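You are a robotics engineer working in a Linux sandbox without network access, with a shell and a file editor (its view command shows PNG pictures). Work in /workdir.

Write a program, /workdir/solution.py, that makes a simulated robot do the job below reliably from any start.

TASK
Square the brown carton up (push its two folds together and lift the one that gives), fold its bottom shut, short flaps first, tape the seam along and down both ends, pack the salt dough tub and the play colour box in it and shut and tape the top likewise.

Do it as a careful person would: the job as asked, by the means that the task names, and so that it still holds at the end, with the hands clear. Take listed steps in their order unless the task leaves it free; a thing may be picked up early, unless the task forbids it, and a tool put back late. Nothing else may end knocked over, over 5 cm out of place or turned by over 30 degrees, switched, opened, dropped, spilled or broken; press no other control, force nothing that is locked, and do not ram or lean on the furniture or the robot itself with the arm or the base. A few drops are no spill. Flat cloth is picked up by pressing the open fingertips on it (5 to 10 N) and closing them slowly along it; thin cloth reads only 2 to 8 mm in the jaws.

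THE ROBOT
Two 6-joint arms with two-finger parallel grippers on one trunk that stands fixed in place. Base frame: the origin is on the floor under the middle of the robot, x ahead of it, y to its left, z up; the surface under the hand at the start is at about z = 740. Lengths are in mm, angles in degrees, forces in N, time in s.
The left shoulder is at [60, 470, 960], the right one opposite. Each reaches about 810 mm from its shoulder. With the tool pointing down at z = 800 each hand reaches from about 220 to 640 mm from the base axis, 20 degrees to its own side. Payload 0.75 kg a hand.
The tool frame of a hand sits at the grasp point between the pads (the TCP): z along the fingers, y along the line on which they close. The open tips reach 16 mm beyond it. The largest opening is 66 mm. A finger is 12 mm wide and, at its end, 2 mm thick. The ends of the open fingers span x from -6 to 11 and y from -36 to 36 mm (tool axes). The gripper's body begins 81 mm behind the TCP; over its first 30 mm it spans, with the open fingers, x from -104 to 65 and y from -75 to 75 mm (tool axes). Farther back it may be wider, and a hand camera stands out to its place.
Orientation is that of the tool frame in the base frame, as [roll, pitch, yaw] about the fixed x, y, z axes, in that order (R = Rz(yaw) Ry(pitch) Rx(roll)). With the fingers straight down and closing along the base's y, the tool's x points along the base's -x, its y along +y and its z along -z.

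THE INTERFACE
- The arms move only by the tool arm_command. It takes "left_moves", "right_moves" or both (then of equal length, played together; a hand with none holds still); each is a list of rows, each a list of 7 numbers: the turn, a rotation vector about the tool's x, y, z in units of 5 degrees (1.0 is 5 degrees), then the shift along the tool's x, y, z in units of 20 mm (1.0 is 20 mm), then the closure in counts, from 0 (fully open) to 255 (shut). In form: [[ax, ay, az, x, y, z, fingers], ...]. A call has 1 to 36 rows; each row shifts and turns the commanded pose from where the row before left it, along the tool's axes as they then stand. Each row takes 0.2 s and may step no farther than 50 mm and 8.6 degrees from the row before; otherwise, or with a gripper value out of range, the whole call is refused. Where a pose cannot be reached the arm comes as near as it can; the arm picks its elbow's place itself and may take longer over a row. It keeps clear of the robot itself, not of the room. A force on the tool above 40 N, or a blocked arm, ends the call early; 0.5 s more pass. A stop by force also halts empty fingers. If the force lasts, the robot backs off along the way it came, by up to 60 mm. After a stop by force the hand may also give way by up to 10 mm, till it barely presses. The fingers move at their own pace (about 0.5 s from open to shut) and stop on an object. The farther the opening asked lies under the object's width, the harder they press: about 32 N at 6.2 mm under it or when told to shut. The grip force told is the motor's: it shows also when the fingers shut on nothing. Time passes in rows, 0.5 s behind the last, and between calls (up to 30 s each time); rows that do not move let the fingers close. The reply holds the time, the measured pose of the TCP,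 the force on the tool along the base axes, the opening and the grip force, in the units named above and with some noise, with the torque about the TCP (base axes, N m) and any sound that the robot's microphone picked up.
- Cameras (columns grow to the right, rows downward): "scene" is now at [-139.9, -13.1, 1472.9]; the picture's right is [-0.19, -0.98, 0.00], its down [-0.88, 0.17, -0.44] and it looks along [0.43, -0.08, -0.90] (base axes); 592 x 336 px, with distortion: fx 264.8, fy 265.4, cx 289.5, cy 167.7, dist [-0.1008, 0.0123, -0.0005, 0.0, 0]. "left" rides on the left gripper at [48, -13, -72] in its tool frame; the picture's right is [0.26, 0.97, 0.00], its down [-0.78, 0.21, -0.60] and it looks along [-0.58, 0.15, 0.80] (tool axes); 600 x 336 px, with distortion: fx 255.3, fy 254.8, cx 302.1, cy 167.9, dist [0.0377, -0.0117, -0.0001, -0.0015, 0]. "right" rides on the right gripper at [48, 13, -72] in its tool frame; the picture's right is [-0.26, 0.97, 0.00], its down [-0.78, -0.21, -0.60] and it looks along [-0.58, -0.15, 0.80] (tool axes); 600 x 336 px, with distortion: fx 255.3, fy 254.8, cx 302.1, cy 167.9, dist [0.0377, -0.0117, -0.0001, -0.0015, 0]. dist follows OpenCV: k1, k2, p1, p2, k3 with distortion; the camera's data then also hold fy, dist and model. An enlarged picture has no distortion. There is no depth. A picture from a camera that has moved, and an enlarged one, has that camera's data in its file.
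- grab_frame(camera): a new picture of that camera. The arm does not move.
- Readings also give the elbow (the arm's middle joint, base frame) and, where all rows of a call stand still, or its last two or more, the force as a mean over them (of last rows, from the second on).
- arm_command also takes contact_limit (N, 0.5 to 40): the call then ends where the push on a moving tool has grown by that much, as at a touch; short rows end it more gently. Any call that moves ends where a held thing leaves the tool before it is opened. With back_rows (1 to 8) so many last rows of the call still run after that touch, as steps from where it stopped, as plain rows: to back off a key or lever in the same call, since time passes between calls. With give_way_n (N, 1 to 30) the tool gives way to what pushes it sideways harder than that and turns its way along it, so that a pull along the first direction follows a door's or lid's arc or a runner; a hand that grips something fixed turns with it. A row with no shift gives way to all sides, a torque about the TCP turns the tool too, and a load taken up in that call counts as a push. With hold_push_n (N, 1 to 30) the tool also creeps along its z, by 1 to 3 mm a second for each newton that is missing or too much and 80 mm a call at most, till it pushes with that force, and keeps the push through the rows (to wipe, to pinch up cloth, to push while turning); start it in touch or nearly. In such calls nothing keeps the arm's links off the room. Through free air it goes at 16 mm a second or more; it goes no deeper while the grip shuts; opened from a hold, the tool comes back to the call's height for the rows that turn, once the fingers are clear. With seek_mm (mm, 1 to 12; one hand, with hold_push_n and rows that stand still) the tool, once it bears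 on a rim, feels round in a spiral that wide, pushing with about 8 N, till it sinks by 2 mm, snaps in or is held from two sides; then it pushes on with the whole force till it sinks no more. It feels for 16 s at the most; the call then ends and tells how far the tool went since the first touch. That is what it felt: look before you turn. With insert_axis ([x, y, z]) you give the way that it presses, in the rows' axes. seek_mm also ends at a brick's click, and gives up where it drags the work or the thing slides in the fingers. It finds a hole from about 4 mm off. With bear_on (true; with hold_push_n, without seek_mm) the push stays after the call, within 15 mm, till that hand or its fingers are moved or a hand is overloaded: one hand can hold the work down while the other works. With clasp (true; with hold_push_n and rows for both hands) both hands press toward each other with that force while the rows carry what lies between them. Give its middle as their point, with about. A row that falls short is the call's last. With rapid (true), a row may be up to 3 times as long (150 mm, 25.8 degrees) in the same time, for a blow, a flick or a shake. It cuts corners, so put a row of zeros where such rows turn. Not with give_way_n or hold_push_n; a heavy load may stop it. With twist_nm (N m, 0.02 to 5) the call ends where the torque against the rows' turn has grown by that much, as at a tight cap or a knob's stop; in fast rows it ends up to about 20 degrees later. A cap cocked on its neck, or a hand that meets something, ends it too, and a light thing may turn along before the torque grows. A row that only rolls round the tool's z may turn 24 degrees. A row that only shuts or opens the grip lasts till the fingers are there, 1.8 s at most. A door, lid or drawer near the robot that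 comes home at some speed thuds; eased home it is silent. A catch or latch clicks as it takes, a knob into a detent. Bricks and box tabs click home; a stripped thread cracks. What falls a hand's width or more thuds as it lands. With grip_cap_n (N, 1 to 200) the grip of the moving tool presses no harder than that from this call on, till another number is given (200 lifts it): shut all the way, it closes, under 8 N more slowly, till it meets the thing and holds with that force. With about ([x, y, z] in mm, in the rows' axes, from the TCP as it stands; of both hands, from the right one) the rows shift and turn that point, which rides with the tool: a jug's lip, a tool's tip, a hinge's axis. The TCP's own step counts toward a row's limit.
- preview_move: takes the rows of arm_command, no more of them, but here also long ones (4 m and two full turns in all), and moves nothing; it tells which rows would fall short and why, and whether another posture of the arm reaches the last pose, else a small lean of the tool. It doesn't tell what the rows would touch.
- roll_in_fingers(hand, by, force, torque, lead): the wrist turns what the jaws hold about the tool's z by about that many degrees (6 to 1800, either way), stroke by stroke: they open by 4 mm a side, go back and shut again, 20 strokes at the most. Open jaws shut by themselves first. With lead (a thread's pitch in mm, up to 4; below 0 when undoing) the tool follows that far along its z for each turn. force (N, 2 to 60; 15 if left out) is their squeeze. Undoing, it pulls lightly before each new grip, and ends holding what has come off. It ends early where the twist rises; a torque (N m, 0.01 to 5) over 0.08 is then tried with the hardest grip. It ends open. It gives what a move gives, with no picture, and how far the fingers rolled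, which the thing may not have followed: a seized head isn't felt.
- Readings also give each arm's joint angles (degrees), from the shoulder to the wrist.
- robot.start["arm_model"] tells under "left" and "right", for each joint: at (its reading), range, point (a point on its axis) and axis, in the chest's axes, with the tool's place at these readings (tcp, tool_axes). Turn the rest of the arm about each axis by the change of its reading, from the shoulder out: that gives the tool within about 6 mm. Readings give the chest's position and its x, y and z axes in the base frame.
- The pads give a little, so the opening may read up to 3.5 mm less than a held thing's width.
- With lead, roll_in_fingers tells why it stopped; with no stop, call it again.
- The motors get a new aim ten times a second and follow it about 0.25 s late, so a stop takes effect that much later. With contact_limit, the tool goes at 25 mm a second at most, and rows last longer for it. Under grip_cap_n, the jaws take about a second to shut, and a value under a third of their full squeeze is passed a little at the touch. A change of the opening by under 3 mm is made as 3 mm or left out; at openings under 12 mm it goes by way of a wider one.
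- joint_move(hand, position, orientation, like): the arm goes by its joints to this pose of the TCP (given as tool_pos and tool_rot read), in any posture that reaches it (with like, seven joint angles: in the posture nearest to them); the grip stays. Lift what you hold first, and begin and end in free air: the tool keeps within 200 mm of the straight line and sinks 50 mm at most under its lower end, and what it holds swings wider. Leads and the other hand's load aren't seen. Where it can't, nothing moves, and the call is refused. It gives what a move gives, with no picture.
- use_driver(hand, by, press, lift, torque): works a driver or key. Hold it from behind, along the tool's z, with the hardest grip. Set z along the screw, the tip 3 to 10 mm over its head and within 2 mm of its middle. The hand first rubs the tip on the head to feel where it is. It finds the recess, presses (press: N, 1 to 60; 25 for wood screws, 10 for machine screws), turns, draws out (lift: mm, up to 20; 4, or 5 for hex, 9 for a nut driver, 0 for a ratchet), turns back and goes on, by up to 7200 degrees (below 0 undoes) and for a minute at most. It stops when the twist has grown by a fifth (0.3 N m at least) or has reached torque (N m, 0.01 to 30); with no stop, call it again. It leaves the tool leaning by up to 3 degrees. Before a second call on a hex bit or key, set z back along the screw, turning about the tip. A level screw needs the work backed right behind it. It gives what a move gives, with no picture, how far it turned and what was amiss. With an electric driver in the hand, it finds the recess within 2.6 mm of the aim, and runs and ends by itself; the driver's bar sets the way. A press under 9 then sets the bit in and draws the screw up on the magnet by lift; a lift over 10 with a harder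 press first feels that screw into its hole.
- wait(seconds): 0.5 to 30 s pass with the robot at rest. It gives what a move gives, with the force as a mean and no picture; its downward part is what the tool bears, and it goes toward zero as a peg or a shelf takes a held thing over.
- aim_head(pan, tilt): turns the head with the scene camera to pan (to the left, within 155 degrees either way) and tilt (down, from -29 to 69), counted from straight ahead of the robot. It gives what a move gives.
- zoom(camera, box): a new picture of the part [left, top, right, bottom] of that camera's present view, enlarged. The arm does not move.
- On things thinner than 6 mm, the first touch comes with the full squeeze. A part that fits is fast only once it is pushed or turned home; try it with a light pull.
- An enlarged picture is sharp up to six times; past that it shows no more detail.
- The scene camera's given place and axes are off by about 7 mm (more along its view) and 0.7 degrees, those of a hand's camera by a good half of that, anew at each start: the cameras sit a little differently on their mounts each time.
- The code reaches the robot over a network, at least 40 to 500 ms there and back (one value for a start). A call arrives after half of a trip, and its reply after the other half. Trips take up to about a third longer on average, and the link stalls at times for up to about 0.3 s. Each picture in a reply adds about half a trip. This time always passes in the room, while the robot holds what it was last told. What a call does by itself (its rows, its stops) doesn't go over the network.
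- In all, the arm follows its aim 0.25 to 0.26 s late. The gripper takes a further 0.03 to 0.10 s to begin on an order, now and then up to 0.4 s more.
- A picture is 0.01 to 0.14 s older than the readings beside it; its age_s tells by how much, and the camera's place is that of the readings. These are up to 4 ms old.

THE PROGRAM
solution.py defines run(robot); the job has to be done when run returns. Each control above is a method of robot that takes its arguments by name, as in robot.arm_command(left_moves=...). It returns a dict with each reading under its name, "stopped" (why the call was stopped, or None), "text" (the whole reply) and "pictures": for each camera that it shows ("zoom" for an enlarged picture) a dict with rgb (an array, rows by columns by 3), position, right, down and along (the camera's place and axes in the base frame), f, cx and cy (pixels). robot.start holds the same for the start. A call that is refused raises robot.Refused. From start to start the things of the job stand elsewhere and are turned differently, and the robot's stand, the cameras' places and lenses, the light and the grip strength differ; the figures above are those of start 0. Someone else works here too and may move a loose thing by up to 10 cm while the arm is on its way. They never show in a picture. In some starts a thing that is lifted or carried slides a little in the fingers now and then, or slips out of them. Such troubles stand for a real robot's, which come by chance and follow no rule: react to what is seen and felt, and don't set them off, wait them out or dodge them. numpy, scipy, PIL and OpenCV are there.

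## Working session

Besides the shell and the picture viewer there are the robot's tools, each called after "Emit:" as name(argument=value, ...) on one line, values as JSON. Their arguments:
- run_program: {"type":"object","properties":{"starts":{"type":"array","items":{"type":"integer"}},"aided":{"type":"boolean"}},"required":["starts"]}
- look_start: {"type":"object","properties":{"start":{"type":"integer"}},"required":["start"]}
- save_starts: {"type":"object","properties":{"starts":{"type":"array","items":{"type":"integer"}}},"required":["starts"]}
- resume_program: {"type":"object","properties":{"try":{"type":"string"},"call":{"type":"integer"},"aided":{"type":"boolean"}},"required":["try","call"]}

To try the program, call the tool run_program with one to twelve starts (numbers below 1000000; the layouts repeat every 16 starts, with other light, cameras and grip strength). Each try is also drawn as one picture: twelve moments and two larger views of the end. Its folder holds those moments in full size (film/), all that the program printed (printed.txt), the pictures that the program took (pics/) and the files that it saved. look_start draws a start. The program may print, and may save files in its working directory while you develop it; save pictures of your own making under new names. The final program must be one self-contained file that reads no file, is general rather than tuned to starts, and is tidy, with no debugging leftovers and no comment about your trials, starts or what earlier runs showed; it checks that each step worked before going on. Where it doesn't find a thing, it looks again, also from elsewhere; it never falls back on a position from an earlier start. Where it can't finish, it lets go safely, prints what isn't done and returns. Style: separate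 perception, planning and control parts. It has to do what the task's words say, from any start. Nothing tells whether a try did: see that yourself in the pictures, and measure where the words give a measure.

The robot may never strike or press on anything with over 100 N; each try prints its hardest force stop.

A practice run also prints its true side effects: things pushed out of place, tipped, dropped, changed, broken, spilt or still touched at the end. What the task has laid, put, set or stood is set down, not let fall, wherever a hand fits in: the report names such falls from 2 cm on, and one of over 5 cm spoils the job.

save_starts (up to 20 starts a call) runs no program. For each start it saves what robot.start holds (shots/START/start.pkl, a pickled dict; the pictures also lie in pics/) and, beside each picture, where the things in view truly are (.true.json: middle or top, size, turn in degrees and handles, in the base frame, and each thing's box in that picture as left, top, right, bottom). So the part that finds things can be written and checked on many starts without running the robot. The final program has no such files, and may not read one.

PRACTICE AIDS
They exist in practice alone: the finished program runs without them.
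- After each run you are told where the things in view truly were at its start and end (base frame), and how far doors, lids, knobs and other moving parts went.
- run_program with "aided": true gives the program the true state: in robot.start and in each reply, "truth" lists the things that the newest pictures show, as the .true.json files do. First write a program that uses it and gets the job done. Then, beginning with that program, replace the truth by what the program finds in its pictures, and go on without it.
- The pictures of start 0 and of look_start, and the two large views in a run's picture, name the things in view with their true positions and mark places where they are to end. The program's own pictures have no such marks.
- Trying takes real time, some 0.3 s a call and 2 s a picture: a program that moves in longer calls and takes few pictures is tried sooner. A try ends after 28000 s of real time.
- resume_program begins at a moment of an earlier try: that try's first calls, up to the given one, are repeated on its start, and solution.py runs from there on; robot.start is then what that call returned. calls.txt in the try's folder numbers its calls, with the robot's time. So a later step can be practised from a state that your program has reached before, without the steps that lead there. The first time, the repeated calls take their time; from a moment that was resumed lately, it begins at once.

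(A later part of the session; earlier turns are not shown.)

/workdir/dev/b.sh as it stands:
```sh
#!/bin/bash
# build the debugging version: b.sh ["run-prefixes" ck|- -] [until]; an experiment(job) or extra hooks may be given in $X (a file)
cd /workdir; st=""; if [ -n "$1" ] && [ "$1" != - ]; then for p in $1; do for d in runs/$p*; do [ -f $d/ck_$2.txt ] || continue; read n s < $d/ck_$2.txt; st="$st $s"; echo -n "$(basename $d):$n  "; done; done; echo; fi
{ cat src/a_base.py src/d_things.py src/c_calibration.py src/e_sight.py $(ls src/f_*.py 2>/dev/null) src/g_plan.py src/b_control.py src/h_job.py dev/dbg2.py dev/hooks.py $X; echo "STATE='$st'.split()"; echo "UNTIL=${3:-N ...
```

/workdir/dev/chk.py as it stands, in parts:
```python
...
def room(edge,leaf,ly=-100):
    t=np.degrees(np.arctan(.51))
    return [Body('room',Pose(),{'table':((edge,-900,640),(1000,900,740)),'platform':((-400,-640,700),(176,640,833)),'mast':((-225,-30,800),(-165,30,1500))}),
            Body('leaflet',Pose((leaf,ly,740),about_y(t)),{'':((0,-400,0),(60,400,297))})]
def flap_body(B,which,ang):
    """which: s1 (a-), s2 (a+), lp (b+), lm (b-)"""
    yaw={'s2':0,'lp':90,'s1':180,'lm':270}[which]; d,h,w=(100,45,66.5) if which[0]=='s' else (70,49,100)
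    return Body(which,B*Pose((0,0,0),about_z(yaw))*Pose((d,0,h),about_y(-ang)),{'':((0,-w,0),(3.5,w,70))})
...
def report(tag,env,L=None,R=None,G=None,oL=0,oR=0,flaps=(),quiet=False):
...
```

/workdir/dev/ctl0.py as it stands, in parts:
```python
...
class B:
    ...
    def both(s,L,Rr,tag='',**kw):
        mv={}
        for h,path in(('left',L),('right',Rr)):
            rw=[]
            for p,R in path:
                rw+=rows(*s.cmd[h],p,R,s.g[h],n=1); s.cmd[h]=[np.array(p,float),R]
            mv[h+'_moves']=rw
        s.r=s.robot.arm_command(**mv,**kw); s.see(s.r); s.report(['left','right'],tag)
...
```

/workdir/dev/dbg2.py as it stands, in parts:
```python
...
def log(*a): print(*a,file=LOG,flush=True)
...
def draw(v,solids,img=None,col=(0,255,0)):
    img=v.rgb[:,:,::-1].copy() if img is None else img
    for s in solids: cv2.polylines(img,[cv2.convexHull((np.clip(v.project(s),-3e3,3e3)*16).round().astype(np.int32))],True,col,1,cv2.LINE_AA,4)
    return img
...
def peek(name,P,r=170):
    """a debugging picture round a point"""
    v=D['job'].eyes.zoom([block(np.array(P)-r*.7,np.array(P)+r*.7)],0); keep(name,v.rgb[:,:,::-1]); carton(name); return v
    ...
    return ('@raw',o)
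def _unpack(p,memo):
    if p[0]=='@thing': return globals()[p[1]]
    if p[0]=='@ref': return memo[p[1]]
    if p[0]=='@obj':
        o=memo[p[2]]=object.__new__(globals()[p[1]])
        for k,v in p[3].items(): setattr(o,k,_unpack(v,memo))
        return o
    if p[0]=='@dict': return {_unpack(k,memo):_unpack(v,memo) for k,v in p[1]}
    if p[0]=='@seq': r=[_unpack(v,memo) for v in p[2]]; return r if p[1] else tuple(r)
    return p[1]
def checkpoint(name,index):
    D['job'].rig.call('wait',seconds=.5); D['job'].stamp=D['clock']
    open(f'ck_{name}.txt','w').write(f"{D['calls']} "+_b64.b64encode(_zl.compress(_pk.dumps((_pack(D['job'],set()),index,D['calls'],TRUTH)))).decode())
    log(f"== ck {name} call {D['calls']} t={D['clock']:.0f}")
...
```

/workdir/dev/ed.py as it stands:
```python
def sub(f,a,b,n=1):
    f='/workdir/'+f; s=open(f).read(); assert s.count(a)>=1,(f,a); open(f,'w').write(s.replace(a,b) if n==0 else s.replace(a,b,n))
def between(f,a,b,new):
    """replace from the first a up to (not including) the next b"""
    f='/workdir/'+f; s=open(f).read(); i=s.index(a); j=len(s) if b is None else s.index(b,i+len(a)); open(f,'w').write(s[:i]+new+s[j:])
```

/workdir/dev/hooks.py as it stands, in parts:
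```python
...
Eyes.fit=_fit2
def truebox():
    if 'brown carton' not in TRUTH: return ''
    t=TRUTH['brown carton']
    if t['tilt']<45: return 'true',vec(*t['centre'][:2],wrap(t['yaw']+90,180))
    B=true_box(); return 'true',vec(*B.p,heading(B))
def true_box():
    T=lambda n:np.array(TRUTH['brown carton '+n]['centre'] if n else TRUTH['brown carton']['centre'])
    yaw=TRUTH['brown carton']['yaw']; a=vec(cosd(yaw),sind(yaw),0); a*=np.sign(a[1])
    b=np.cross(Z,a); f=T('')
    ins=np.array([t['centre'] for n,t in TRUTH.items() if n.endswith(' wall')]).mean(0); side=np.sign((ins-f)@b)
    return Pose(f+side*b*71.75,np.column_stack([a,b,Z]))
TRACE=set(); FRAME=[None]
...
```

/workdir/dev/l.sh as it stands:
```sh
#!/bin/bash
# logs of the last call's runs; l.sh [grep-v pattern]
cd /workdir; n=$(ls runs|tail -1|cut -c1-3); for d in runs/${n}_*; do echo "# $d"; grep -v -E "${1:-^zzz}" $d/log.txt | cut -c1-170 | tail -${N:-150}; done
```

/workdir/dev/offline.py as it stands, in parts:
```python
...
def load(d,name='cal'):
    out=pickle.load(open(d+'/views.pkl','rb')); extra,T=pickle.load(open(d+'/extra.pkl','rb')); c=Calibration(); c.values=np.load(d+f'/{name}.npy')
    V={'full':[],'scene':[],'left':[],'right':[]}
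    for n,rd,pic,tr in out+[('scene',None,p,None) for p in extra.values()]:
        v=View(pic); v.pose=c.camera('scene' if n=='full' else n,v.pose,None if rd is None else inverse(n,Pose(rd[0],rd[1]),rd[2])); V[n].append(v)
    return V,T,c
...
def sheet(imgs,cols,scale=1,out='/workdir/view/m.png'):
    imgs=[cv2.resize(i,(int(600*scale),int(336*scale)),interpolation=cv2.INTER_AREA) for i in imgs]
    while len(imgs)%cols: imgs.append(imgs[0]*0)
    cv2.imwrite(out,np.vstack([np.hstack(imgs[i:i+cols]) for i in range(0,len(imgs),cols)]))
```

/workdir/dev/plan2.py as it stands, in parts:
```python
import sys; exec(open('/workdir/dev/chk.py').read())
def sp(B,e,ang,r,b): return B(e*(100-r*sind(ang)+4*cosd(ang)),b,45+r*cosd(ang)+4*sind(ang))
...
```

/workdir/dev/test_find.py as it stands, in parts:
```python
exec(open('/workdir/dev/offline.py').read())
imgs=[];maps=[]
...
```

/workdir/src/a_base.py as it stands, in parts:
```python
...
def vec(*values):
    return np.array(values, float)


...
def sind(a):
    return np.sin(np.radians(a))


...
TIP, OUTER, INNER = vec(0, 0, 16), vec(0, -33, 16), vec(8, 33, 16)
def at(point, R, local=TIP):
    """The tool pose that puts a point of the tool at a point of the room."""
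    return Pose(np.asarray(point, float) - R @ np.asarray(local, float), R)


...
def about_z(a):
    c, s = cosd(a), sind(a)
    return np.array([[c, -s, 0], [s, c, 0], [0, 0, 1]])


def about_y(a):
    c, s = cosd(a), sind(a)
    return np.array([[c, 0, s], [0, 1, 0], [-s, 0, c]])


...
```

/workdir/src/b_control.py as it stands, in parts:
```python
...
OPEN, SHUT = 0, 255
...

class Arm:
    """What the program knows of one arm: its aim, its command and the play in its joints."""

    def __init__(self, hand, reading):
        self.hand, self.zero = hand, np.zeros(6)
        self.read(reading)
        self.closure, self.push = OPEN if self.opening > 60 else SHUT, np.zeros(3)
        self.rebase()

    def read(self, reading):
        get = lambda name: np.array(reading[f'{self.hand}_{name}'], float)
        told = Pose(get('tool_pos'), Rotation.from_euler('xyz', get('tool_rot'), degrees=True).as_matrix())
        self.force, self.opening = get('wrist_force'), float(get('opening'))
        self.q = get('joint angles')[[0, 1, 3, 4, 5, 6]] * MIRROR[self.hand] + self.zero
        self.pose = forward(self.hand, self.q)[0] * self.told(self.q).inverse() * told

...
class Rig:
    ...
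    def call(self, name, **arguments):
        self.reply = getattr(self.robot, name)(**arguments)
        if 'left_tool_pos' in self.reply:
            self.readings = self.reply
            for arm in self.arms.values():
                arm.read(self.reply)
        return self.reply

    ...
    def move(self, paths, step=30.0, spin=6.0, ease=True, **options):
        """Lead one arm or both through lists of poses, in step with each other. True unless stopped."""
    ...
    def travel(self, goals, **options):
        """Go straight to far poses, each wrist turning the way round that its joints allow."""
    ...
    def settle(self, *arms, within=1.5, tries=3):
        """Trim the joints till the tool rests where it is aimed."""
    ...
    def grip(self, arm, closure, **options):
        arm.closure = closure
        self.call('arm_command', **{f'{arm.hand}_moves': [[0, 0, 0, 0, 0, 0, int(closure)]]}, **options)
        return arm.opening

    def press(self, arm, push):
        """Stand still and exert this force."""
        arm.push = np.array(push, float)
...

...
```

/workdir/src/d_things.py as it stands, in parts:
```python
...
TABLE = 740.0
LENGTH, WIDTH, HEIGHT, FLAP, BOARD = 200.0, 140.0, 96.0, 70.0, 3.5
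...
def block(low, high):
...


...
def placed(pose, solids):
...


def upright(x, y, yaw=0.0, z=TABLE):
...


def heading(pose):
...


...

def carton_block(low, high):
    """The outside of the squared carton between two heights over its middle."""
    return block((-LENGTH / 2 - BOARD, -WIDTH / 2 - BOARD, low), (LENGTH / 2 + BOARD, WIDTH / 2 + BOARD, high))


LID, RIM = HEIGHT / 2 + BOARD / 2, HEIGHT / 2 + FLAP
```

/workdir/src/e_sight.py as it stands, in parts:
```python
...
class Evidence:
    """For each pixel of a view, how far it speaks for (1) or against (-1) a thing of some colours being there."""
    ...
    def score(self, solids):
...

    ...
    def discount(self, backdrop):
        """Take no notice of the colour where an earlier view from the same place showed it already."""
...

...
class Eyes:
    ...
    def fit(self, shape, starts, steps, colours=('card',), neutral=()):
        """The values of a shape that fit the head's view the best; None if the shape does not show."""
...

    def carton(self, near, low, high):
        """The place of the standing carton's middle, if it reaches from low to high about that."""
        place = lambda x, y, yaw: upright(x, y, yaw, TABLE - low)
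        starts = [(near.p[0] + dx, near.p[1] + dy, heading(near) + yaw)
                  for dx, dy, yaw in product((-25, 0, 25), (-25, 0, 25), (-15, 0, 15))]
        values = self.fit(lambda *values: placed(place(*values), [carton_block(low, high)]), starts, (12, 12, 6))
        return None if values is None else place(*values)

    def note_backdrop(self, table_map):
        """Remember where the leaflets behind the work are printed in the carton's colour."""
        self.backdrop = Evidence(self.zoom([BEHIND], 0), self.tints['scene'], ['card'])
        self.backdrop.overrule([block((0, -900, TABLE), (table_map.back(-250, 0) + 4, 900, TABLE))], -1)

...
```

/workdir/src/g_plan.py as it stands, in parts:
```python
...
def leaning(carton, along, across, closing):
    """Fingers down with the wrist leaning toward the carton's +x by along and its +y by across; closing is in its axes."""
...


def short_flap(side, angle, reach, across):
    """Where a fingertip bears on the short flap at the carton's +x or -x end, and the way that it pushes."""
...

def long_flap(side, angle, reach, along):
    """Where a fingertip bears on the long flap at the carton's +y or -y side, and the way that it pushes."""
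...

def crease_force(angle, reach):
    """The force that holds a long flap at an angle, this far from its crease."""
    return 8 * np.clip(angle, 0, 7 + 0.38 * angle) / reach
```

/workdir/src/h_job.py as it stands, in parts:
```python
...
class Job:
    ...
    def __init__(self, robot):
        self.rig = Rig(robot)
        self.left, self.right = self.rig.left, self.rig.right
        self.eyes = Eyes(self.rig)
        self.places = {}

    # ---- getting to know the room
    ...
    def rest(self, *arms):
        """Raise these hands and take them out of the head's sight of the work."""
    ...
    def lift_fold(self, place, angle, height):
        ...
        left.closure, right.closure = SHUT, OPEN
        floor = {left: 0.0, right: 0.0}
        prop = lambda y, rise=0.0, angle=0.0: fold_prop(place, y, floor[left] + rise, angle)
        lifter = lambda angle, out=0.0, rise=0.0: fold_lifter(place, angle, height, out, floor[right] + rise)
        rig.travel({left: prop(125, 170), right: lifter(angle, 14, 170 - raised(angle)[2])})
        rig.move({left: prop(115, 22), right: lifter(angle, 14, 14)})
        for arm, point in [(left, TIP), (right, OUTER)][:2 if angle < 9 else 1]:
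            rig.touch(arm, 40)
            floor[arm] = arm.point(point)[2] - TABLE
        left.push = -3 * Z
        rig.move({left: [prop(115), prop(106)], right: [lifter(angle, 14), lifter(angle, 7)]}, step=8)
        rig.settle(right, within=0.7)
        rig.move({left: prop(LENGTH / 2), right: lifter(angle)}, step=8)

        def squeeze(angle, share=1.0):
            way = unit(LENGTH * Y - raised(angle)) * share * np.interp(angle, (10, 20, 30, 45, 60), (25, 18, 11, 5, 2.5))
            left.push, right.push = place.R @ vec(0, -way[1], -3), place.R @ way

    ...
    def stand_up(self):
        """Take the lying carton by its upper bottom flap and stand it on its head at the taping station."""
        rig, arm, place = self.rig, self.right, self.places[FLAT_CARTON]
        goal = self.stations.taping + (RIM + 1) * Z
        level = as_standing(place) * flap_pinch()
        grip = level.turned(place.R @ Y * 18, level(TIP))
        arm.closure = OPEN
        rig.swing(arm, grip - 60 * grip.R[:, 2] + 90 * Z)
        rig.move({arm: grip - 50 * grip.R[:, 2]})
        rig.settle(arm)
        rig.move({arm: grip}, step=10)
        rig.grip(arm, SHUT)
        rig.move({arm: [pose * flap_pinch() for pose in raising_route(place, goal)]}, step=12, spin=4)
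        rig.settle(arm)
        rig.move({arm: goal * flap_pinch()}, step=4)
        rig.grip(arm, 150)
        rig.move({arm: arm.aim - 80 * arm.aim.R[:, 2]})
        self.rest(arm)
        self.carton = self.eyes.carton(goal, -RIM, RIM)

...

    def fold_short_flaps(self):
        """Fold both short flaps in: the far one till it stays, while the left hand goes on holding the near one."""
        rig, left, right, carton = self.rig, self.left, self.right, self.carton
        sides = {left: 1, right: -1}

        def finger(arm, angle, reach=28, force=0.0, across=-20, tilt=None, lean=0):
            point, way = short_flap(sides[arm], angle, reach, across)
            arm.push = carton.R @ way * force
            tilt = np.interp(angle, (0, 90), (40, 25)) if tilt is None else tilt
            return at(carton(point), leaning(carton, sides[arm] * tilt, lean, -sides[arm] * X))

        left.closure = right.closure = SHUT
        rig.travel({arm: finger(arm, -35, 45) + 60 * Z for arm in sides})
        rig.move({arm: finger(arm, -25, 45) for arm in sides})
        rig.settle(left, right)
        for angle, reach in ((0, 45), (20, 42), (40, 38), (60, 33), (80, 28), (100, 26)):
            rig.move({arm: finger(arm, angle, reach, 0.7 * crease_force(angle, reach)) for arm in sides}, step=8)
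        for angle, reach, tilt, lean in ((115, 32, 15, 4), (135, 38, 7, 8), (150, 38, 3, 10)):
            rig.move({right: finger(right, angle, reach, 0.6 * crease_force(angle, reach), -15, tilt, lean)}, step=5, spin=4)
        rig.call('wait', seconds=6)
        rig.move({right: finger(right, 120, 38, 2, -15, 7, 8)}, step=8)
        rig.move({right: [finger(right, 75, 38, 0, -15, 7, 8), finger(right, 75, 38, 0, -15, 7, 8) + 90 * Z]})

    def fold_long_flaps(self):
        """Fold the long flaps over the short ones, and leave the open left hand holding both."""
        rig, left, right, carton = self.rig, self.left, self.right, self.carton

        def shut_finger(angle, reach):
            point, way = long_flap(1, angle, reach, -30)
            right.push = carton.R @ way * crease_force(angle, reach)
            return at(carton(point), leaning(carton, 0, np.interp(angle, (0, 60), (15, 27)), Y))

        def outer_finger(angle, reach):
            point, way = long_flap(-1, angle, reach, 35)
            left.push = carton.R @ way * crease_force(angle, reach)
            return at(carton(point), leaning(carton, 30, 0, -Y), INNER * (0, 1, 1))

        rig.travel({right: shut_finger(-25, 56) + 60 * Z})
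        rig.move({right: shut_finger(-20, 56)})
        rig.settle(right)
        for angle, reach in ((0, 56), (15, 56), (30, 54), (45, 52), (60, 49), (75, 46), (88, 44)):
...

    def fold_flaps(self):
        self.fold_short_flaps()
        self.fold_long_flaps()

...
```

View /workdir/view/m.png

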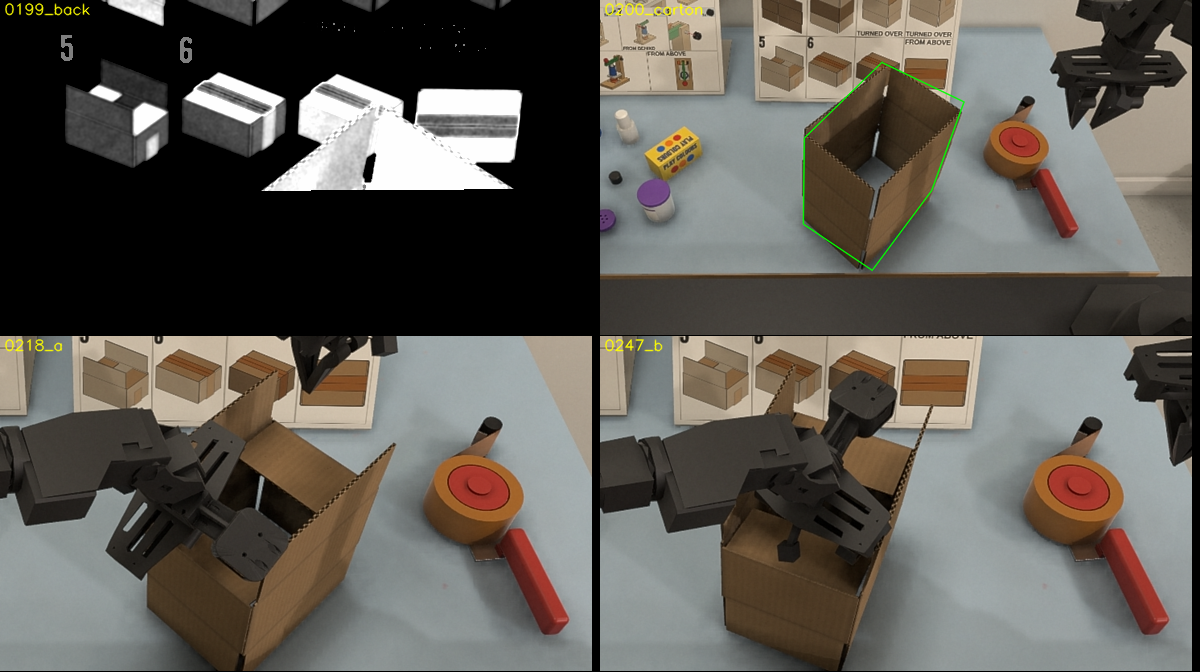

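```bash
cd /workdir && python3 - <<'E'
exec(open('/workdir/dev/ed.py').read())
between('src/h_job.py','    def fold_short_flaps(','    def fold_flaps(','''    def fold_short_flaps(self):
        """Fold both short flaps in: the far one till it stays, while the left hand goes on holding the near one."""
        rig, left, right, carton = self.rig, self.left, self.right, self.carton

        def near(angle, reach, force=0.0):
            point, way = short_flap(1, angle, reach, -WIDTH / 2 - BOARD + 19)
            left.push = carton.R @ way * force
            return at(carton(point - 4 * way), leaning(carton, np.interp(angle, (0, 60), (35, 30)), 0, -Y))

        def far(angle, reach, force=0.0, across=-30, tilt=None, lean=0):
            point, way = short_flap(-1, angle, reach, across)
            right.push = carton.R @ way * force
            return at(carton(point), leaning(carton, -np.interp(angle, (0, 90), (40, 25)) if tilt is None else -tilt, lean, X))

        left.closure, right.closure = closure(50), SHUT
        rig.travel({left: near(-35, 45) + 60 * Z, right: far(-35, 45) + 60 * Z})
        rig.move({left: near(-25, 45), right: far(-25, 45)})
        rig.settle(left, right)
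        for angle, reach in ((0, 45), (20, 44), (40, 42), (60, 39), (80, 36), (100, 34)):
            force = 0.8 * crease_force(angle, reach)
            rig.move({left: near(angle, reach, force), right: far(angle, reach, force)}, step=8)
        for angle, across, tilt, lean in ((115, -24, 15, 4), (135, -18, 7, 8), (150, -15, 3, 10)):
            rig.move({right: far(angle, 38, 0.6 * crease_force(angle, 38), across, tilt, lean)}, step=5, spin=4)
        rig.call('wait', seconds=6)
        rig.move({right: far(120, 38, 2, -15, 7, 8)}, step=8)
        rig.move({right: [far(75, 38, 0, -15, 7, 8), far(75, 38, 0, -15, 7, 8) + 90 * Z]})

    def fold_long_flaps(self):
        """Fold the long flaps over the short ones, and leave the open left hand holding both."""
        rig, left, right, carton = self.rig, self.left, self.right, self.carton

        def shut_finger(angle, reach):
            point, way = long_flap(1, angle, reach, 8)
            right.push = carton.R @ way * max(crease_force(angle, reach), 2.5 * (angle > 0))
            return at(carton(point), leaning(carton, -18, np.interp(angle, (0, 60), (15, 27)), Y))

        def outer_finger(angle, reach):
            point, way = long_flap(-1, angle, reach, 50)
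            left.push = carton.R @ way * max(crease_force(angle, reach), 2.5 * (angle > 0))
            return at(carton(point), leaning(carton, 30, 0, -Y), INNER * (0, 1, 1))

        rig.grip(left, closure(36))
        rig.travel({right: shut_finger(-25, 58) + 60 * Z})
        rig.move({right: shut_finger(-20, 58)})
        rig.settle(right)
        holding = left.push
        for angle, reach in ((0, 58), (15, 58), (30, 56), (45, 54), (60, 51), (75, 48), (90, 46)):
            goal = shut_finger(angle, reach)
            left.push = holding - right.push * (1, 1, 0) * (angle < 60)
            rig.move({right: goal, left: left.aim}, step=8)
        rig.press(right, -15 * Z)
        left.push = np.zeros(3)
        rig.grip(left, OPEN)
        rig.move({left: [left.aim + 40 * Z, outer_finger(-10, 48)]}, step=12)
        for angle, reach in ((0, 48), (15, 46), (30, 44), (45, 41), (60, 39), (75, 37), (90, 37)):
            rig.move({left: outer_finger(angle, reach)}, step=8)
        rig.press(left, -14 * Z)
        right.push = np.zeros(3)
        rig.move({right: right.aim + carton.R @ vec(-10, 20, 40)})
        rig.press(left, -20 * Z)
        self.rest(right)

''')
sub('src/b_control.py',"\n\nclass Arm:",'''

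def closure(opening):
    return int(SHUT * (1 - opening / 66))


class Arm:''')
E
cat > /tmp/x.py <<'E'
TRACE|={'fold_short_flaps','fold_long_flaps'}
def experiment(job):
    job.carton=true_box()+vec(-5,-2,0); FRAME[0]=job.carton
    job.fold_short_flaps(); peek('a',job.carton.p+40*Z); log(job.left.opening)
    job.fold_long_flaps(); peek('b',job.carton.p+40*Z)
    checkpoint('7',7)
E
X=/tmp/x.py dev/b.sh 087_start0 6
cat > dev/off2.py <<'E'
import pickle,glob,sys
exec(open('/workdir/dev/offline.py').read())
s=open('/workdir/dev/dbg2.py').read(); exec(s[s.index('def _unpack'):s.index('def checkpoint')])
s=open('/workdir/dev/hooks.py').read(); exec(s[s.index('def truebox'):s.index('TRACE=')])
def dump(f):
    global TRUTH
    v,tn,back,TRUTH,r=_unpack(pickle.load(open(f,'rb')),{}); return v,tn,back,r
def grey(w): return np.dstack([(w*127+127).astype(np.uint8)]*3)
E
python3 - <<'E'
exec(open('/workdir/dev/off2.py').read())
v,tn,back,r=dump('/workdir/runs/088_start0/0200_carton.pkl')
e=Evidence(v,tn['scene'],['card']); B=true_box()+vec(-5,-2,0)
S=placed(B,[carton_block(-RIM,RIM)]); S2=placed(upright(*r,859),[carton_block(-RIM,RIM)])
print(e.score(S),e.score(S2))
sheet([draw(v,S)[30:300,130:450],draw(v,S,grey(e.weights))[30:300,130:450]],2,1.2)
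cv2.imwrite('/workdir/view/m.png',cv2.resize(np.hstack([draw(v,S)[40:290,170:400],draw(v,S,grey(e.weights))[40:290,170:400]]),None,fx=2.4,fy=2.4))
E
```

```text
087_start0:198  
16012.65625 16801.701171875
```

View /workdir/view/m.png

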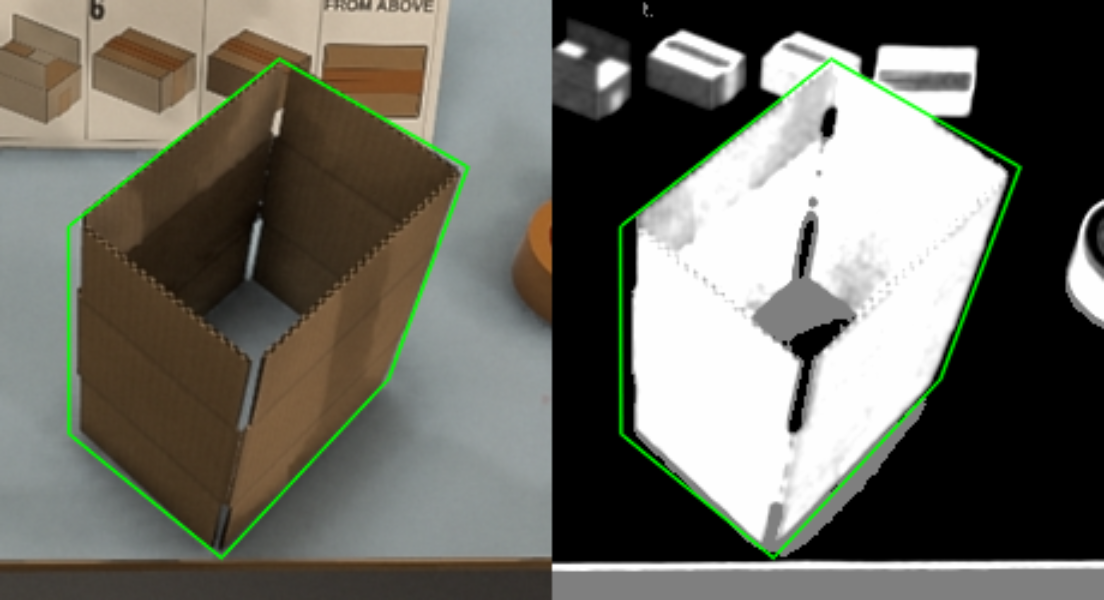

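Emit:
resume_program(try="087_start0", call=198, aided=true)

```text
start 0: the program ran to its end; ended at 414 s after 49 calls; force stops 1, the hardest at 40 N; side effects: parcel back bottom is still touched; picture: runs/089_start0/film.png
truly, at the start (base frame, mm): brown carton middle [472.0, -96.0, 742.0], turned -92.0 degrees; salt dough tub middle [300.0, 72.0, 771.0], turned 142.0 degrees; brown carton inside top [430.0, -95.0, 813.0], turned -92.0 degrees; play colour box middle [466.0, 128.0, 765.0], turned -179.0 degrees; brown carton back bottom flap middle [384.0, -233.0, 751.0], turned to 0.0 degrees (shut 90.0, open 0.0); brown carton front bottom flap middle [388.0, -93.0, 742.0], turned to 0.0 degrees (shut 90.0, open 0.0); brown carton left bottom flap middle [393.0, -63.0, 748.0], turned to 0.0 degrees (shut 90.0, open 0.0); brown carton back wall middle [468.0, -236.0, 751.0], turned to 178.0 degrees (shut 90.0, open 0.0); brown carton left wall middle [473.0, -66.0, 748.0], turned to 2.0 degrees (shut 90.0, open 0.0); noodle die middle [328.0, 350.0, 747.0], turned 90.0 degrees; pin cap middle [423.0, 350.0, 749.0], turned 90.0 degrees; brown carton back top flap middle [551.0, -238.0, 751.0], turned to 0.0 degrees (shut 90.0, open 0.0); brown carton left top flap middle [552.0, -68.0, 748.0], turned to 0.0 degrees (shut 90.0, open 0.0); brown carton front top flap middle [555.0, -98.0, 742.0], turned to 0.0 degrees (shut 90.0, open 0.0); press piston middle [528.0, 345.0, 777.0], turned 90.0 degrees; red tape gun middle [436.0, -430.0, 769.0], turned 5.0 degrees
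truly, at the end (base frame, mm): brown carton middle [240.0, -157.0, 859.0], turned -54.0 degrees; salt dough tub middle [353.0, 254.0, 771.0], turned 163.0 degrees; play colour box middle [467.0, 242.0, 765.0], turned 136.0 degrees; brown carton back bottom flap middle [360.0, -80.0, 943.0], turned to 3.1 degrees (shut 90.0, open 0.0); brown carton left bottom flap middle [261.0, -65.0, 906.0], turned to 85.8 degrees (shut 90.0, open 0.0); brown carton back wall middle [361.0, -79.0, 859.0], turned to 92.8 degrees (shut 90.0, open 0.0); brown carton right bottom flap middle [340.0, -171.0, 903.0], turned to 89.8 degrees (shut 90.0, open 0.0); brown carton left wall middle [242.0, -35.0, 859.0], turned to 87.2 degrees (shut 90.0, open 0.0); brown carton front bottom flap middle [241.0, -157.0, 943.0], turned to 0.9 degrees (shut 90.0, open 0.0); brown carton right wall middle [360.0, -201.0, 859.0], turned to 87.2 degrees (shut 90.0, open 0.0); brown carton back top flap middle [361.0, -79.0, 775.0], turned to -0.0 degrees (shut 90.0, open 0.0); brown carton left top flap middle [242.0, -35.0, 779.0], turned to 0.0 degrees (shut 90.0, open 0.0); brown carton front top flap middle [241.0, -157.0, 775.0], turned to 0.6 degrees (shut 90.0, open 0.0); brown carton right top flap middle [360.0, -202.0, 779.0], turned to -0.0 degrees (shut 90.0, open 0.0); red tape gun middle [436.0, -430.0, 769.0], turned 5.0 degrees; carton leaflet middle [723.0, -116.0, 873.0], turned -91.0 degrees
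truly, parts that move: brown carton back bottom flap turns from 90 (shut) to 0 (open) degrees: 0 at the start, -1.5 to 6.6 on the way, 3.1 at the end; brown carton front bottom flap turns from 90 (shut) to 0 (open) degrees: 0 at the start, -1.6 to 8.2 on the way, 0.9 at the end; brown carton left bottom flap turns from 90 (shut) to 0 (open) degrees: 0 at the start, 0 to 117.9 on the way, 85.8 at the end; brown carton back wall turns from 90 (shut) to 0 (open) degrees: 178 at the start, 89.9 to 178 on the way, 92.8 at the end; brown carton left wall turns from 90 (shut) to 0 (open) degrees: 2 at the start, 2 to 90 on the way, 87.2 at the end; brown carton back top flap turns from 90 (shut) to 0 (open) degrees: 0 at the start, -1.3 to 2.1 on the way, -0 at the end; brown carton left top flap turns from 90 (shut) to 0 (open) degrees: 0 at the start, 0 to 0 on the way, 0 at the end; brown carton front top flap turns from 90 (shut) to 0 (open) degrees: 0 at the start, -0.7 to 2.3 on the way, 0.6 at the end
```

```bash
cd /workdir && N=70 dev/l.sh "changed by as"
```

```text
# runs/089_start0
199 :1348 L[133 -55 135] e[0 -1 -1] F[8 -3 -2] R[-131 -30 144] e[-1 0 5] F[6 15 -3] [355 -120 859 136] lw=87
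200 :1349 L[127 -55 80] e[0 0 -2] F[-1 1 4] R[-125 -30 85] e[-2 0 1] F[-2 -2 3] [355 -120 859 136] lw=87
201 :1350 L[128 -56 81] e[0 -1 -2] F[-9 4 0] R[-124 -30 85] e[0 0 1] F[5 13 -2] [355 -120 859 136] lw=87
202 :1350 L[127 -54 85] e[-1 0 3] F[1 1 -4] [355 -120 859 136] lw=87
203 :1350 L[126 -55 83] e[-1 -1 1] F[-1 1 4] [355 -120 859 136] lw=87
204 :1353 L[109 -54 90] e[0 1 0] F[8 -4 0] R[-106 -29 93] e[-1 1 3] F[-8 -13 0] [353 -119 859 136] lw=87
205 :1353 L[96 -51 89] e[3 4 0] F[13 -3 -1] R[-96 -29 90] e[-7 1 2] F[-9 -13 1] [352 -119 859 137] lbf=13 lw=87 rbf=11
206 :1353 L[82 -49 82] e[2 6 -1] F[15 -4 0] R[-87 -28 84] e[-10 2 3] F[-11 -12 2] [352 -121 859 137] lbf=33 lw=86 rbf=26
207 :1353 L[72 -48 73] e[1 6 1] F[12 -2 3] R[-72 -29 72] e[-3 1 4] F[-7 -9 4] [353 -121 859 137] lbf=52 lw=86 rbf=51
208 :1353 L[65 -48 63] e[-1 7 4] F[8 0 8] R[-65 -29 61] e[0 1 6] F[-4 -8 6] [353 -121 859 137] lbf=70 lw=87 rbf=69
209 :1353 L[65 -51 44] e[0 4 -3] F[-3 1 8] R[-62 -29 42] e[3 1 -1] F[1 -2 7] [354 -122 859 137] lbf=106 lw=88 rbf=96
210 :1355 R[-64 -24 36] e[0 0 4] F[-2 -11 2] [353 -124 859 136] lbf=114 lw=88 rbf=106
211 :1355 R[-73 -17 23] e[-2 1 2] F[0 -10 2] [353 -127 859 135] lbf=115 lw=90 rbf=131
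212 :1355 R[-83 -14 16] e[-6 1 2] F[1 -11 0] [353 -128 859 135] lbf=115 lw=90 rbf=150
214 :1357 R[-66 -15 35] e[-1 0 6] F[2 6 0] [354 -126 859 135] lbf=118 lw=90 rbf=110
215 :1358 R[-64 -13 151] e[0 2 2] F[0 1 -4] [350 -123 861 135] lbf=117 lw=89 rbf=90
   T a ([299.0, -174.0, 861.0], -45.0, 90) bbf=-1 fbf=-2 ftf=1 lbf=117 lw=89 rbf=90
50.5
218 :1375 R[9 101 159] e[1 1 0] F[-1 -7 2] [312 -118 860 118] lbf=114 lw=87 rbf=90
219 :1376 R[9 96 105] e[1 1 3] F[-1 -2 4] [312 -118 860 118] lbf=114 lw=87 rbf=90
220 :1377 R[9 95 99] e[1 0 -3] F[0 0 3] [312 -118 860 118] lbf=114 lw=87 rbf=90
221 :1377 R[7 96 100] e[-1 1 -2] F[1 -1 -4] [312 -118 860 118] lbf=114 lw=87 rbf=90
222 :1377 R[7 95 102] e[-1 0 0] F[-1 1 -4] [312 -119 860 118] lbf=114 lw=87 rbf=90
223 :1382 R[7 73 107] e[-1 -2 0] F[0 8 -2] L[68 -58 37] e[3 -4 -10] F[2 0 5] [312 -119 860 118] lbf=114 lw=87 rbf=90
224 :1382 R[7 58 108] e[-1 -3 2] F[0 7 -1] L[69 -53 37] e[4 2 -10] F[-1 0 5] [312 -118 860 118] lbf=114 lw=87 rbf=90
225 :1382 R[7 45 102] e[-1 -2 2] F[-1 -1 4] L[69 -53 37] e[4 2 -10] F[2 -1 5] [312 -118 860 118] lbf=114 lw=87 rbf=90
226 :1382 R[6 35 90] e[-2 -1 -1] F[-1 -1 3] L[69 -53 37] e[4 2 -10] F[-2 0 7] [312 -118 860 118] lbf=114 lw=87 rbf=90
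227 :1382 R[5 28 78] e[-3 -1 -1] F[-2 -1 6] L[68 -53 37] e[3 2 -10] F[-9 4 7] [312 -118 860 118] lbf=114 lw=87 rbf=90
228 :1382 R[4 21 79] e[-4 -4 12] F[-3 6 24] L[69 -55 36] e[4 -1 -11] F[-6 3 7] [312 -116 859 118] fbf=3 lbf=114 lw=87 rbf=90
229 :1382 R[1 14 81] e[-7 -10 27] F[-5 6 38] L[69 -55 36] e[4 -1 -11] F[-5 2 6] [312 -116 859 118] fbf=8 lbf=115 lw=87 rbf=90
   ! 230 fold_long_flaps:1383 stopped in row 2 (right hand): the force on the tool passed its limit at 40 N (the readings are from after the stop); the commande
230 :1383 R[1 13 83] e[0 0 0] F[0 -1 4] [313 -116 859 118] fbf=8 lbf=114 lw=87 rbf=90
232 :1386 L[49 -55 98] e[-1 -4 3] F[11 -3 -2] [314 -115 859 118] fbf=8 lbf=87 lw=87 rbf=90
233 :1388 L[47 -45 101] e[-3 -2 4] F[11 -5 -2] [314 -115 859 118] fbf=8 lbf=87 lw=87 rbf=90
234 :1388 L[51 -26 99] e[1 5 4] F[12 -6 -3] [314 -115 859 118] bbf=3 fbf=7 lbf=87 lw=87 rbf=90
235 :1388 L[49 -21 93] e[-1 -2 3] F[11 -8 0] [314 -115 859 118] bbf=7 fbf=7 lbf=87 lw=87 rbf=90
236 :1388 L[48 -15 84] e[-2 -3 2] F[10 -8 1] [309 -116 859 120] bbf=6 fbf=8 lbf=87 lw=87 rbf=90
237 :1388 L[48 -8 75] e[-2 -2 1] F[2 -4 5] [303 -117 859 123] bbf=6 fbf=8 lbf=87 lw=87 rbf=90
238 :1388 L[50 -8 56] e[0 -5 -8] F[-1 -2 5] [300 -116 859 125] bbf=4 fbf=8 lbf=87 lw=87 rbf=90
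239 :1388 L[50 -9 49] e[0 -9 -5] F[-1 0 11] [299 -115 859 126] bbf=3 fbf=7 lbf=87 lw=87 rbf=90
240 :1389 L[50 -9 49] e[0 -9 -5] F[-2 1 14] [299 -115 859 126] bbf=3 fbf=7 lbf=87 lw=87 rbf=90
241 :1391 R[-10 29 127] e[0 -4 4] F[0 0 -5] [299 -115 859 126] bbf=3 lbf=87 lw=87 rbf=90
242 :1392 L[50 -8 49] e[0 -8 -5] F[-6 1 21] [299 -115 859 126] bbf=3 lbf=87 lw=87 rbf=90
   T b ([240.0, -157.0, 859.0], -54.0, 90) bbf=3 fbf=1 lbf=86 lw=87 rbf=90
== ck 7 call 247 t=414
DONE 414.2
```

```bash
cd /workdir && python3 - <<'E'
exec(open('/workdir/dev/chk.py').read())
exec(open('/workdir/src/d_things.py').read().replace('GUN =','GUN0 ='))
exec(open('/workdir/src/g_plan.py').read())
for W,z in (((350,-125),859),((350,-125),791),((368,-125),791),((328,-125),791)):
  B=upright(*W,135,z); env=room(180,W[0]+172); print(W,z)
  for al in (-28,):
    def sf(a,r): return at(B(long_flap(1,a,r,32)[0]),leaning(B,al,np.interp(a,(0,60),(15,27)),Y))
    def of(a,r): return at(B(long_flap(-1,a,r,66)[0]),leaning(B,30,0,-Y),INNER*(0,1,1))
    p,w=short_flap(1,92,34,-54.5); L=at(B(p-4*w),leaning(B,30,0,-Y))
    for a,r in ((0,58),(45,54),(90,46)): report(f'R{a}',env,L,sf(a,r),oL=36,flaps=[flap_body(B,'lm',0),flap_body(B,'lp',a)])
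    for a,r in ((0,48),(45,41),(90,37)): report(f'L{a}',env,of(a,r),sf(90,46),oL=66,flaps=[flap_body(B,'lm',a)])
E
```

```text
(350, -125) 859
R0             l  499 [-65.  14.  43. -27.] r  377 [  40.   33.   60. -106.] l.f3+/lm.=-1 r.f2-/lp.=7
R45            l  499 [-65.  14.  43. -27.] r  375 [  41.   38.   49. -110.] l.f3+/lm.=-1 r.f2-/lp.=14
R90            l  499 [-65.  14.  43. -27.] r  360 [  41.   45.   40. -118.] l.f3+/lm.=-1 r.f2+/lp.=9 l.f2-/lp.=22
L0             l  517 [-66.  13.  51. -27.] r  360 [  41.   45.   40. -118.] l.f2+/lm.=2 l.rail/r.d405=16
L45            l  523 [-69.  15.  51. -31.] r  360 [  41.   45.   40. -118.] l.rail/r.d405=12 l.f2+/lm.=14
L90            l  520 [-71.  17.  48. -34.] r  360 [  41.   45.   40. -118.] l.f0-/r.f0+=18 l.f2+/lm.=19
(350, -125) 791
R0             l  485 [-65.  18.  34. -32.] r  348 [  40.   39.   50. -116.] l.f3+/lm.=-1 r.f2-/lp.=7
R45            l  485 [-65.  18.  34. -32.] r  350 [  41.   47.   39. -123.] l.f3+/lm.=-1 r.f2-/lp.=14
R90            l  485 [-65.  18.  34. -32.] r  342 [  41.   59.   32. -135.] l.f3+/lm.=-1 r.f2+/lp.=9 l.f2-/lp.=22
L0             l  497 [-66.  16.  41. -30.] r  342 [  41.   59.   32. -135.] l.f2+/lm.=2 l.rail/r.d405=16
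L45            l  506 [-69.  18.  41. -35.] r  342 [  41.   59.   32. -135.] l.rail/r.d405=12 l.f2+/lm.=14
L90            l  506 [-71.  20.  39. -38.] r  342 [  41.   59.   32. -135.] l.f0-/r.f0+=18 l.f2+/lm.=19
(368, -125) 791
R0             l  493 [-63.  16.  34. -28.] r  361 [  38.   38.   51. -117.] l.f3+/lm.=-1 r.f2-/lp.=7
R45            l  493 [-63.  16.  34. -28.] r  363 [  39.   46.   41. -124.] l.f3+/lm.=-1 r.f2-/lp.=14
R90            l  493 [-63.  16.  34. -28.] r  356 [  39.   57.   34. -135.] l.f3+/lm.=-1 r.f2+/lp.=9 l.f2-/lp.=22
L0             l  505 [-64.  14.  41. -27.] r  356 [  39.   57.   34. -135.] l.f2+/lm.=2 l.rail/r.d405=16
L45            l  512 [-67.  17.  42. -32.] r  356 [  39.   57.   34. -135.] l.rail/r.d405=12 l.f2+/lm.=14
L90            l  512 [-69.  19.  39. -35.] r  356 [  39.   57.   34. -135.] l.f0-/r.f0+=18 l.f2+/lm.=19
(328, -125) 791
R0             l  476 [-67.  20.  33. -36.] r  332 [  43.   39.   48. -114.] l.f3+/lm.=-1 r.f2-/lp.=7
R45            l  476 [-67.  20.  33. -36.] r  334 [  44.   48.   37. -122.] l.f3+/lm.=-1 r.f2-/lp.=14
R90            l  476 [-67.  20.  33. -36.] r  326 [  44.   61.   30. -136.] l.f3+/lm.=-1 r.f2+/lp.=9 l.f2-/lp.=22
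L0             l  489 [-68.  18.  40. -34.] r  326 [  44.   61.   30. -136.] l.f2+/lm.=2 l.rail/r.d405=16
L45            l  498 [-72.  20.  41. -39.] r  326 [  44.   61.   30. -136.] l.rail/r.d405=12 l.f2+/lm.=14
L90            l  499 [-73.  22.  38. -42.] r  326 [  44.   61.   30. -136.] l.f0-/r.f0+=18 l.f2+/lm.=19
```

```bash
cd /workdir && python3 - <<'E'
exec(open('/workdir/dev/ed.py').read())
between('src/d_things.py','def carton_block(','LID, RIM','''OPEN_END, SHUT_END = (0, 0), (90, 90)


def carton_parts(upper, lower, skew=0.0):
    """The standing carton's walls and flaps about its middle; upper and lower are the short and the long flaps' angles."""
    parts = []
    for yaw in (0, 90, 180, 270):
        long = yaw % 180 > 0
        out, half, crease = (WIDTH / 2, LENGTH / 2, HEIGHT / 2 + 1) if long else (LENGTH / 2, WIDTH / 2, HEIGHT / 2 - 3)
        side = [block((out, -half - 1, -crease), (out + BOARD, half + 1, crease))]
        for end, angles in ((1, upper), (-1, lower)):
            flap = block((0, 3 - half, 0), (BOARD, half - 3, FLAP)) @ about_y(-angles[long]).T
            side.append((flap + (out, 0, crease)) * (1, 1, end))
        parts += [part @ about_z(yaw).T for part in side]
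    return [part + np.outer(part[:, 1], X) * sind(skew) for part in parts]


''')
between('src/e_sight.py','    def carton(','    def note_backdrop(','''    def carton(self, near, upper, lower):
        """The place of the standing carton's middle, with its upper and lower flaps at these angles."""
        place = lambda x, y, yaw: upright(x, y, yaw, TABLE + (LID if lower == SHUT_END else RIM))
        starts = [(near.p[0] + dx, near.p[1] + dy, heading(near) + yaw, 0)
                  for dx, dy, yaw in product((-25, 0, 25), (-25, 0, 25), (-15, 0, 15))]
        values = self.fit(lambda x, y, yaw, skew: placed(place(x, y, yaw), carton_parts(upper, lower, np.clip(skew, -9, 9))),
                          starts, (12, 12, 6, 4))
        return None if values is None else place(*values[:3])

''')
sub('src/d_things.py','HEIGHT / 2 + BOARD / 2, HEIGHT / 2 + FLAP','HEIGHT / 2 + 3, HEIGHT / 2 + 1 + FLAP')
sub('src/h_job.py','self.eyes.carton(goal, -RIM, RIM)','self.eyes.carton(goal, OPEN_END, OPEN_END)')
sub('src/h_job.py','(RIM + 1) * Z','RIM * Z')
sub('src/h_job.py','''            floor[arm] = arm.point(point)[2] - TABLE
''','''            floor[arm] = self.floor[arm] = arm.point(point)[2] - TABLE
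''')
sub('src/h_job.py','        self.places = {}\n','        self.places, self.carton, self.floor = {}, None, {self.left: 0.0, self.right: 0.0}\n')
between('src/h_job.py','    def fold_short_flaps(','    def fold_flaps(','''    def felt(self, arm):
        """The carton's place, at the height at which this hand has felt the table."""
        return self.carton + self.floor[arm] * Z

    def fold_short_flaps(self):
        """Fold both short flaps in: the far one till it stays, while the left hand goes on holding the near one."""
        rig, left, right, carton = self.rig, self.left, self.right, self.carton

        def near(angle, reach, force=0.0):
            point, way = short_flap(1, angle, reach, -WIDTH / 2 - BOARD + 19)
            left.push = carton.R @ way * force
            return at(self.felt(left)(point - 2 * way), leaning(carton, np.interp(angle, (0, 60), (35, 30)), 0, -Y))

        def far(angle, reach, force=0.0, across=-30, tilt=None, lean=0):
            point, way = short_flap(-1, angle, reach, across)
            right.push = carton.R @ way * force
            tilt = np.interp(angle, (0, 90), (40, 25)) if tilt is None else tilt
            return at(self.felt(right)(point), leaning(carton, -tilt, lean, X))

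        left.closure, right.closure = closure(50), SHUT
        rig.travel({left: near(-35, 45) + 60 * Z, right: far(-35, 45) + 60 * Z})
        rig.move({left: near(-25, 45), right: far(-25, 45)})
        rig.settle(left, right)
        for angle, reach, force in ((0, 45, 1.5), (20, 44, 3.5), (40, 42, 4), (60, 39, 4), (80, 36, 4), (94, 34, 4)):
            rig.move({left: near(angle, reach, force), right: far(angle, reach, force)}, step=8)
        for angle, across, tilt, lean in ((115, -24, 15, 4), (135, -18, 7, 8), (150, -15, 3, 10)):
            rig.move({right: far(angle, 38, 5, across, tilt, lean)}, step=5, spin=4)
        rig.settle(left)
        rig.call('wait', seconds=6)
        rig.move({right: far(120, 38, 2, -15, 7, 8)}, step=8)
        rig.move({right: [far(75, 38, 0, -15, 7, 8), far(75, 38, 0, -15, 7, 8) + 90 * Z]})

    def fold_long_flaps(self):
        """Fold the long flaps over the short ones, and leave the open left hand holding both."""
        rig, left, right, carton = self.rig, self.left, self.right, self.carton

        def shut_finger(angle, reach, force=0.0):
            point, way = long_flap(1, angle, reach, 32)
            right.push = carton.R @ way * force
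            return at(self.felt(right)(point), leaning(carton, -28, np.interp(angle, (0, 60), (15, 27)), Y))

        def outer_finger(angle, reach, force=0.0):
            point, way = long_flap(-1, angle, reach, 66)
            left.push = carton.R @ way * force
            return at(self.felt(left)(point), leaning(carton, 30, 0, -Y), INNER * (0, 1, 1))

        rig.grip(left, closure(36))
        rig.travel({right: shut_finger(-25, 58) + 60 * Z})
        rig.move({right: shut_finger(-20, 58)})
        rig.settle(right)
        holding = left.push
        for angle, reach, force in ((0, 58, 1), (15, 58, 3), (30, 56, 3.5), (45, 54, 4), (60, 51, 4), (75, 48, 5), (90, 46, 6)):
            goal = shut_finger(angle, reach, force)
            left.push = holding - right.push * (1, 1, 0)
            rig.move({right: goal, left: left.aim}, step=8)
        rig.press(right, -15 * Z)
        left.push = np.zeros(3)
        rig.grip(left, closure(50))
        left.closure = OPEN
        rig.move({left: [left.aim + 40 * Z, outer_finger(-10, 48)]}, step=12)
        for angle, reach, force in ((0, 48, 1), (15, 46, 3.5), (30, 44, 4), (45, 41, 5), (60, 39, 5), (75, 37, 6), (90, 37, 8)):
            rig.move({left: outer_finger(angle, reach, force)}, step=8)
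        rig.press(left, -14 * Z)
        right.push = np.zeros(3)
        rig.move({right: right.aim + carton.R @ vec(-10, 20, 40)})
        rig.press(left, -20 * Z)
        self.rest(right)

''')
between('src/g_plan.py','\n\ndef crease_force(',None,'')
E
python3 - <<'E'
exec(open('/workdir/dev/off2.py').read())
v,tn,back,r=dump('/workdir/runs/088_start0/0200_carton.pkl')
e=Evidence(v,tn['scene'],['card']); e.discount(back); B=true_box()
class Ey(Eyes):
    def zoom(s,*a): return v
ey=Ey(None); ey.tints=tn; ey.backdrop=back
f=ey.fit
def g(*a):
    r=f(*a); print(r); return r
ey.fit=g
t=time.time(); P=ey.carton(upright(350,-125,135),OPEN_END,OPEN_END); print(time.time()-t, B.p,heading(B))
E
cat > /tmp/x.py <<'E'
TRACE|={'fold_short_flaps','fold_long_flaps'}
def experiment(job):
    job.floor={job.left:2.5,job.right:0.5}
    job.carton=true_box()+vec(-5,-2,0); FRAME[0]=job.carton
    job.fold_short_flaps(); peek('a',job.carton.p+40*Z); log(job.left.opening)
    job.fold_long_flaps(); peek('b',job.carton.p+40*Z)
    checkpoint('7',7)
E
X=/tmp/x.py dev/b.sh 087_start0 6
```

```text
[ 351.2 -123.3  136.9    6.5]
0.19279193878173828 [ 354.8 -120.4  859. ] 136.0
087_start0:198  
```

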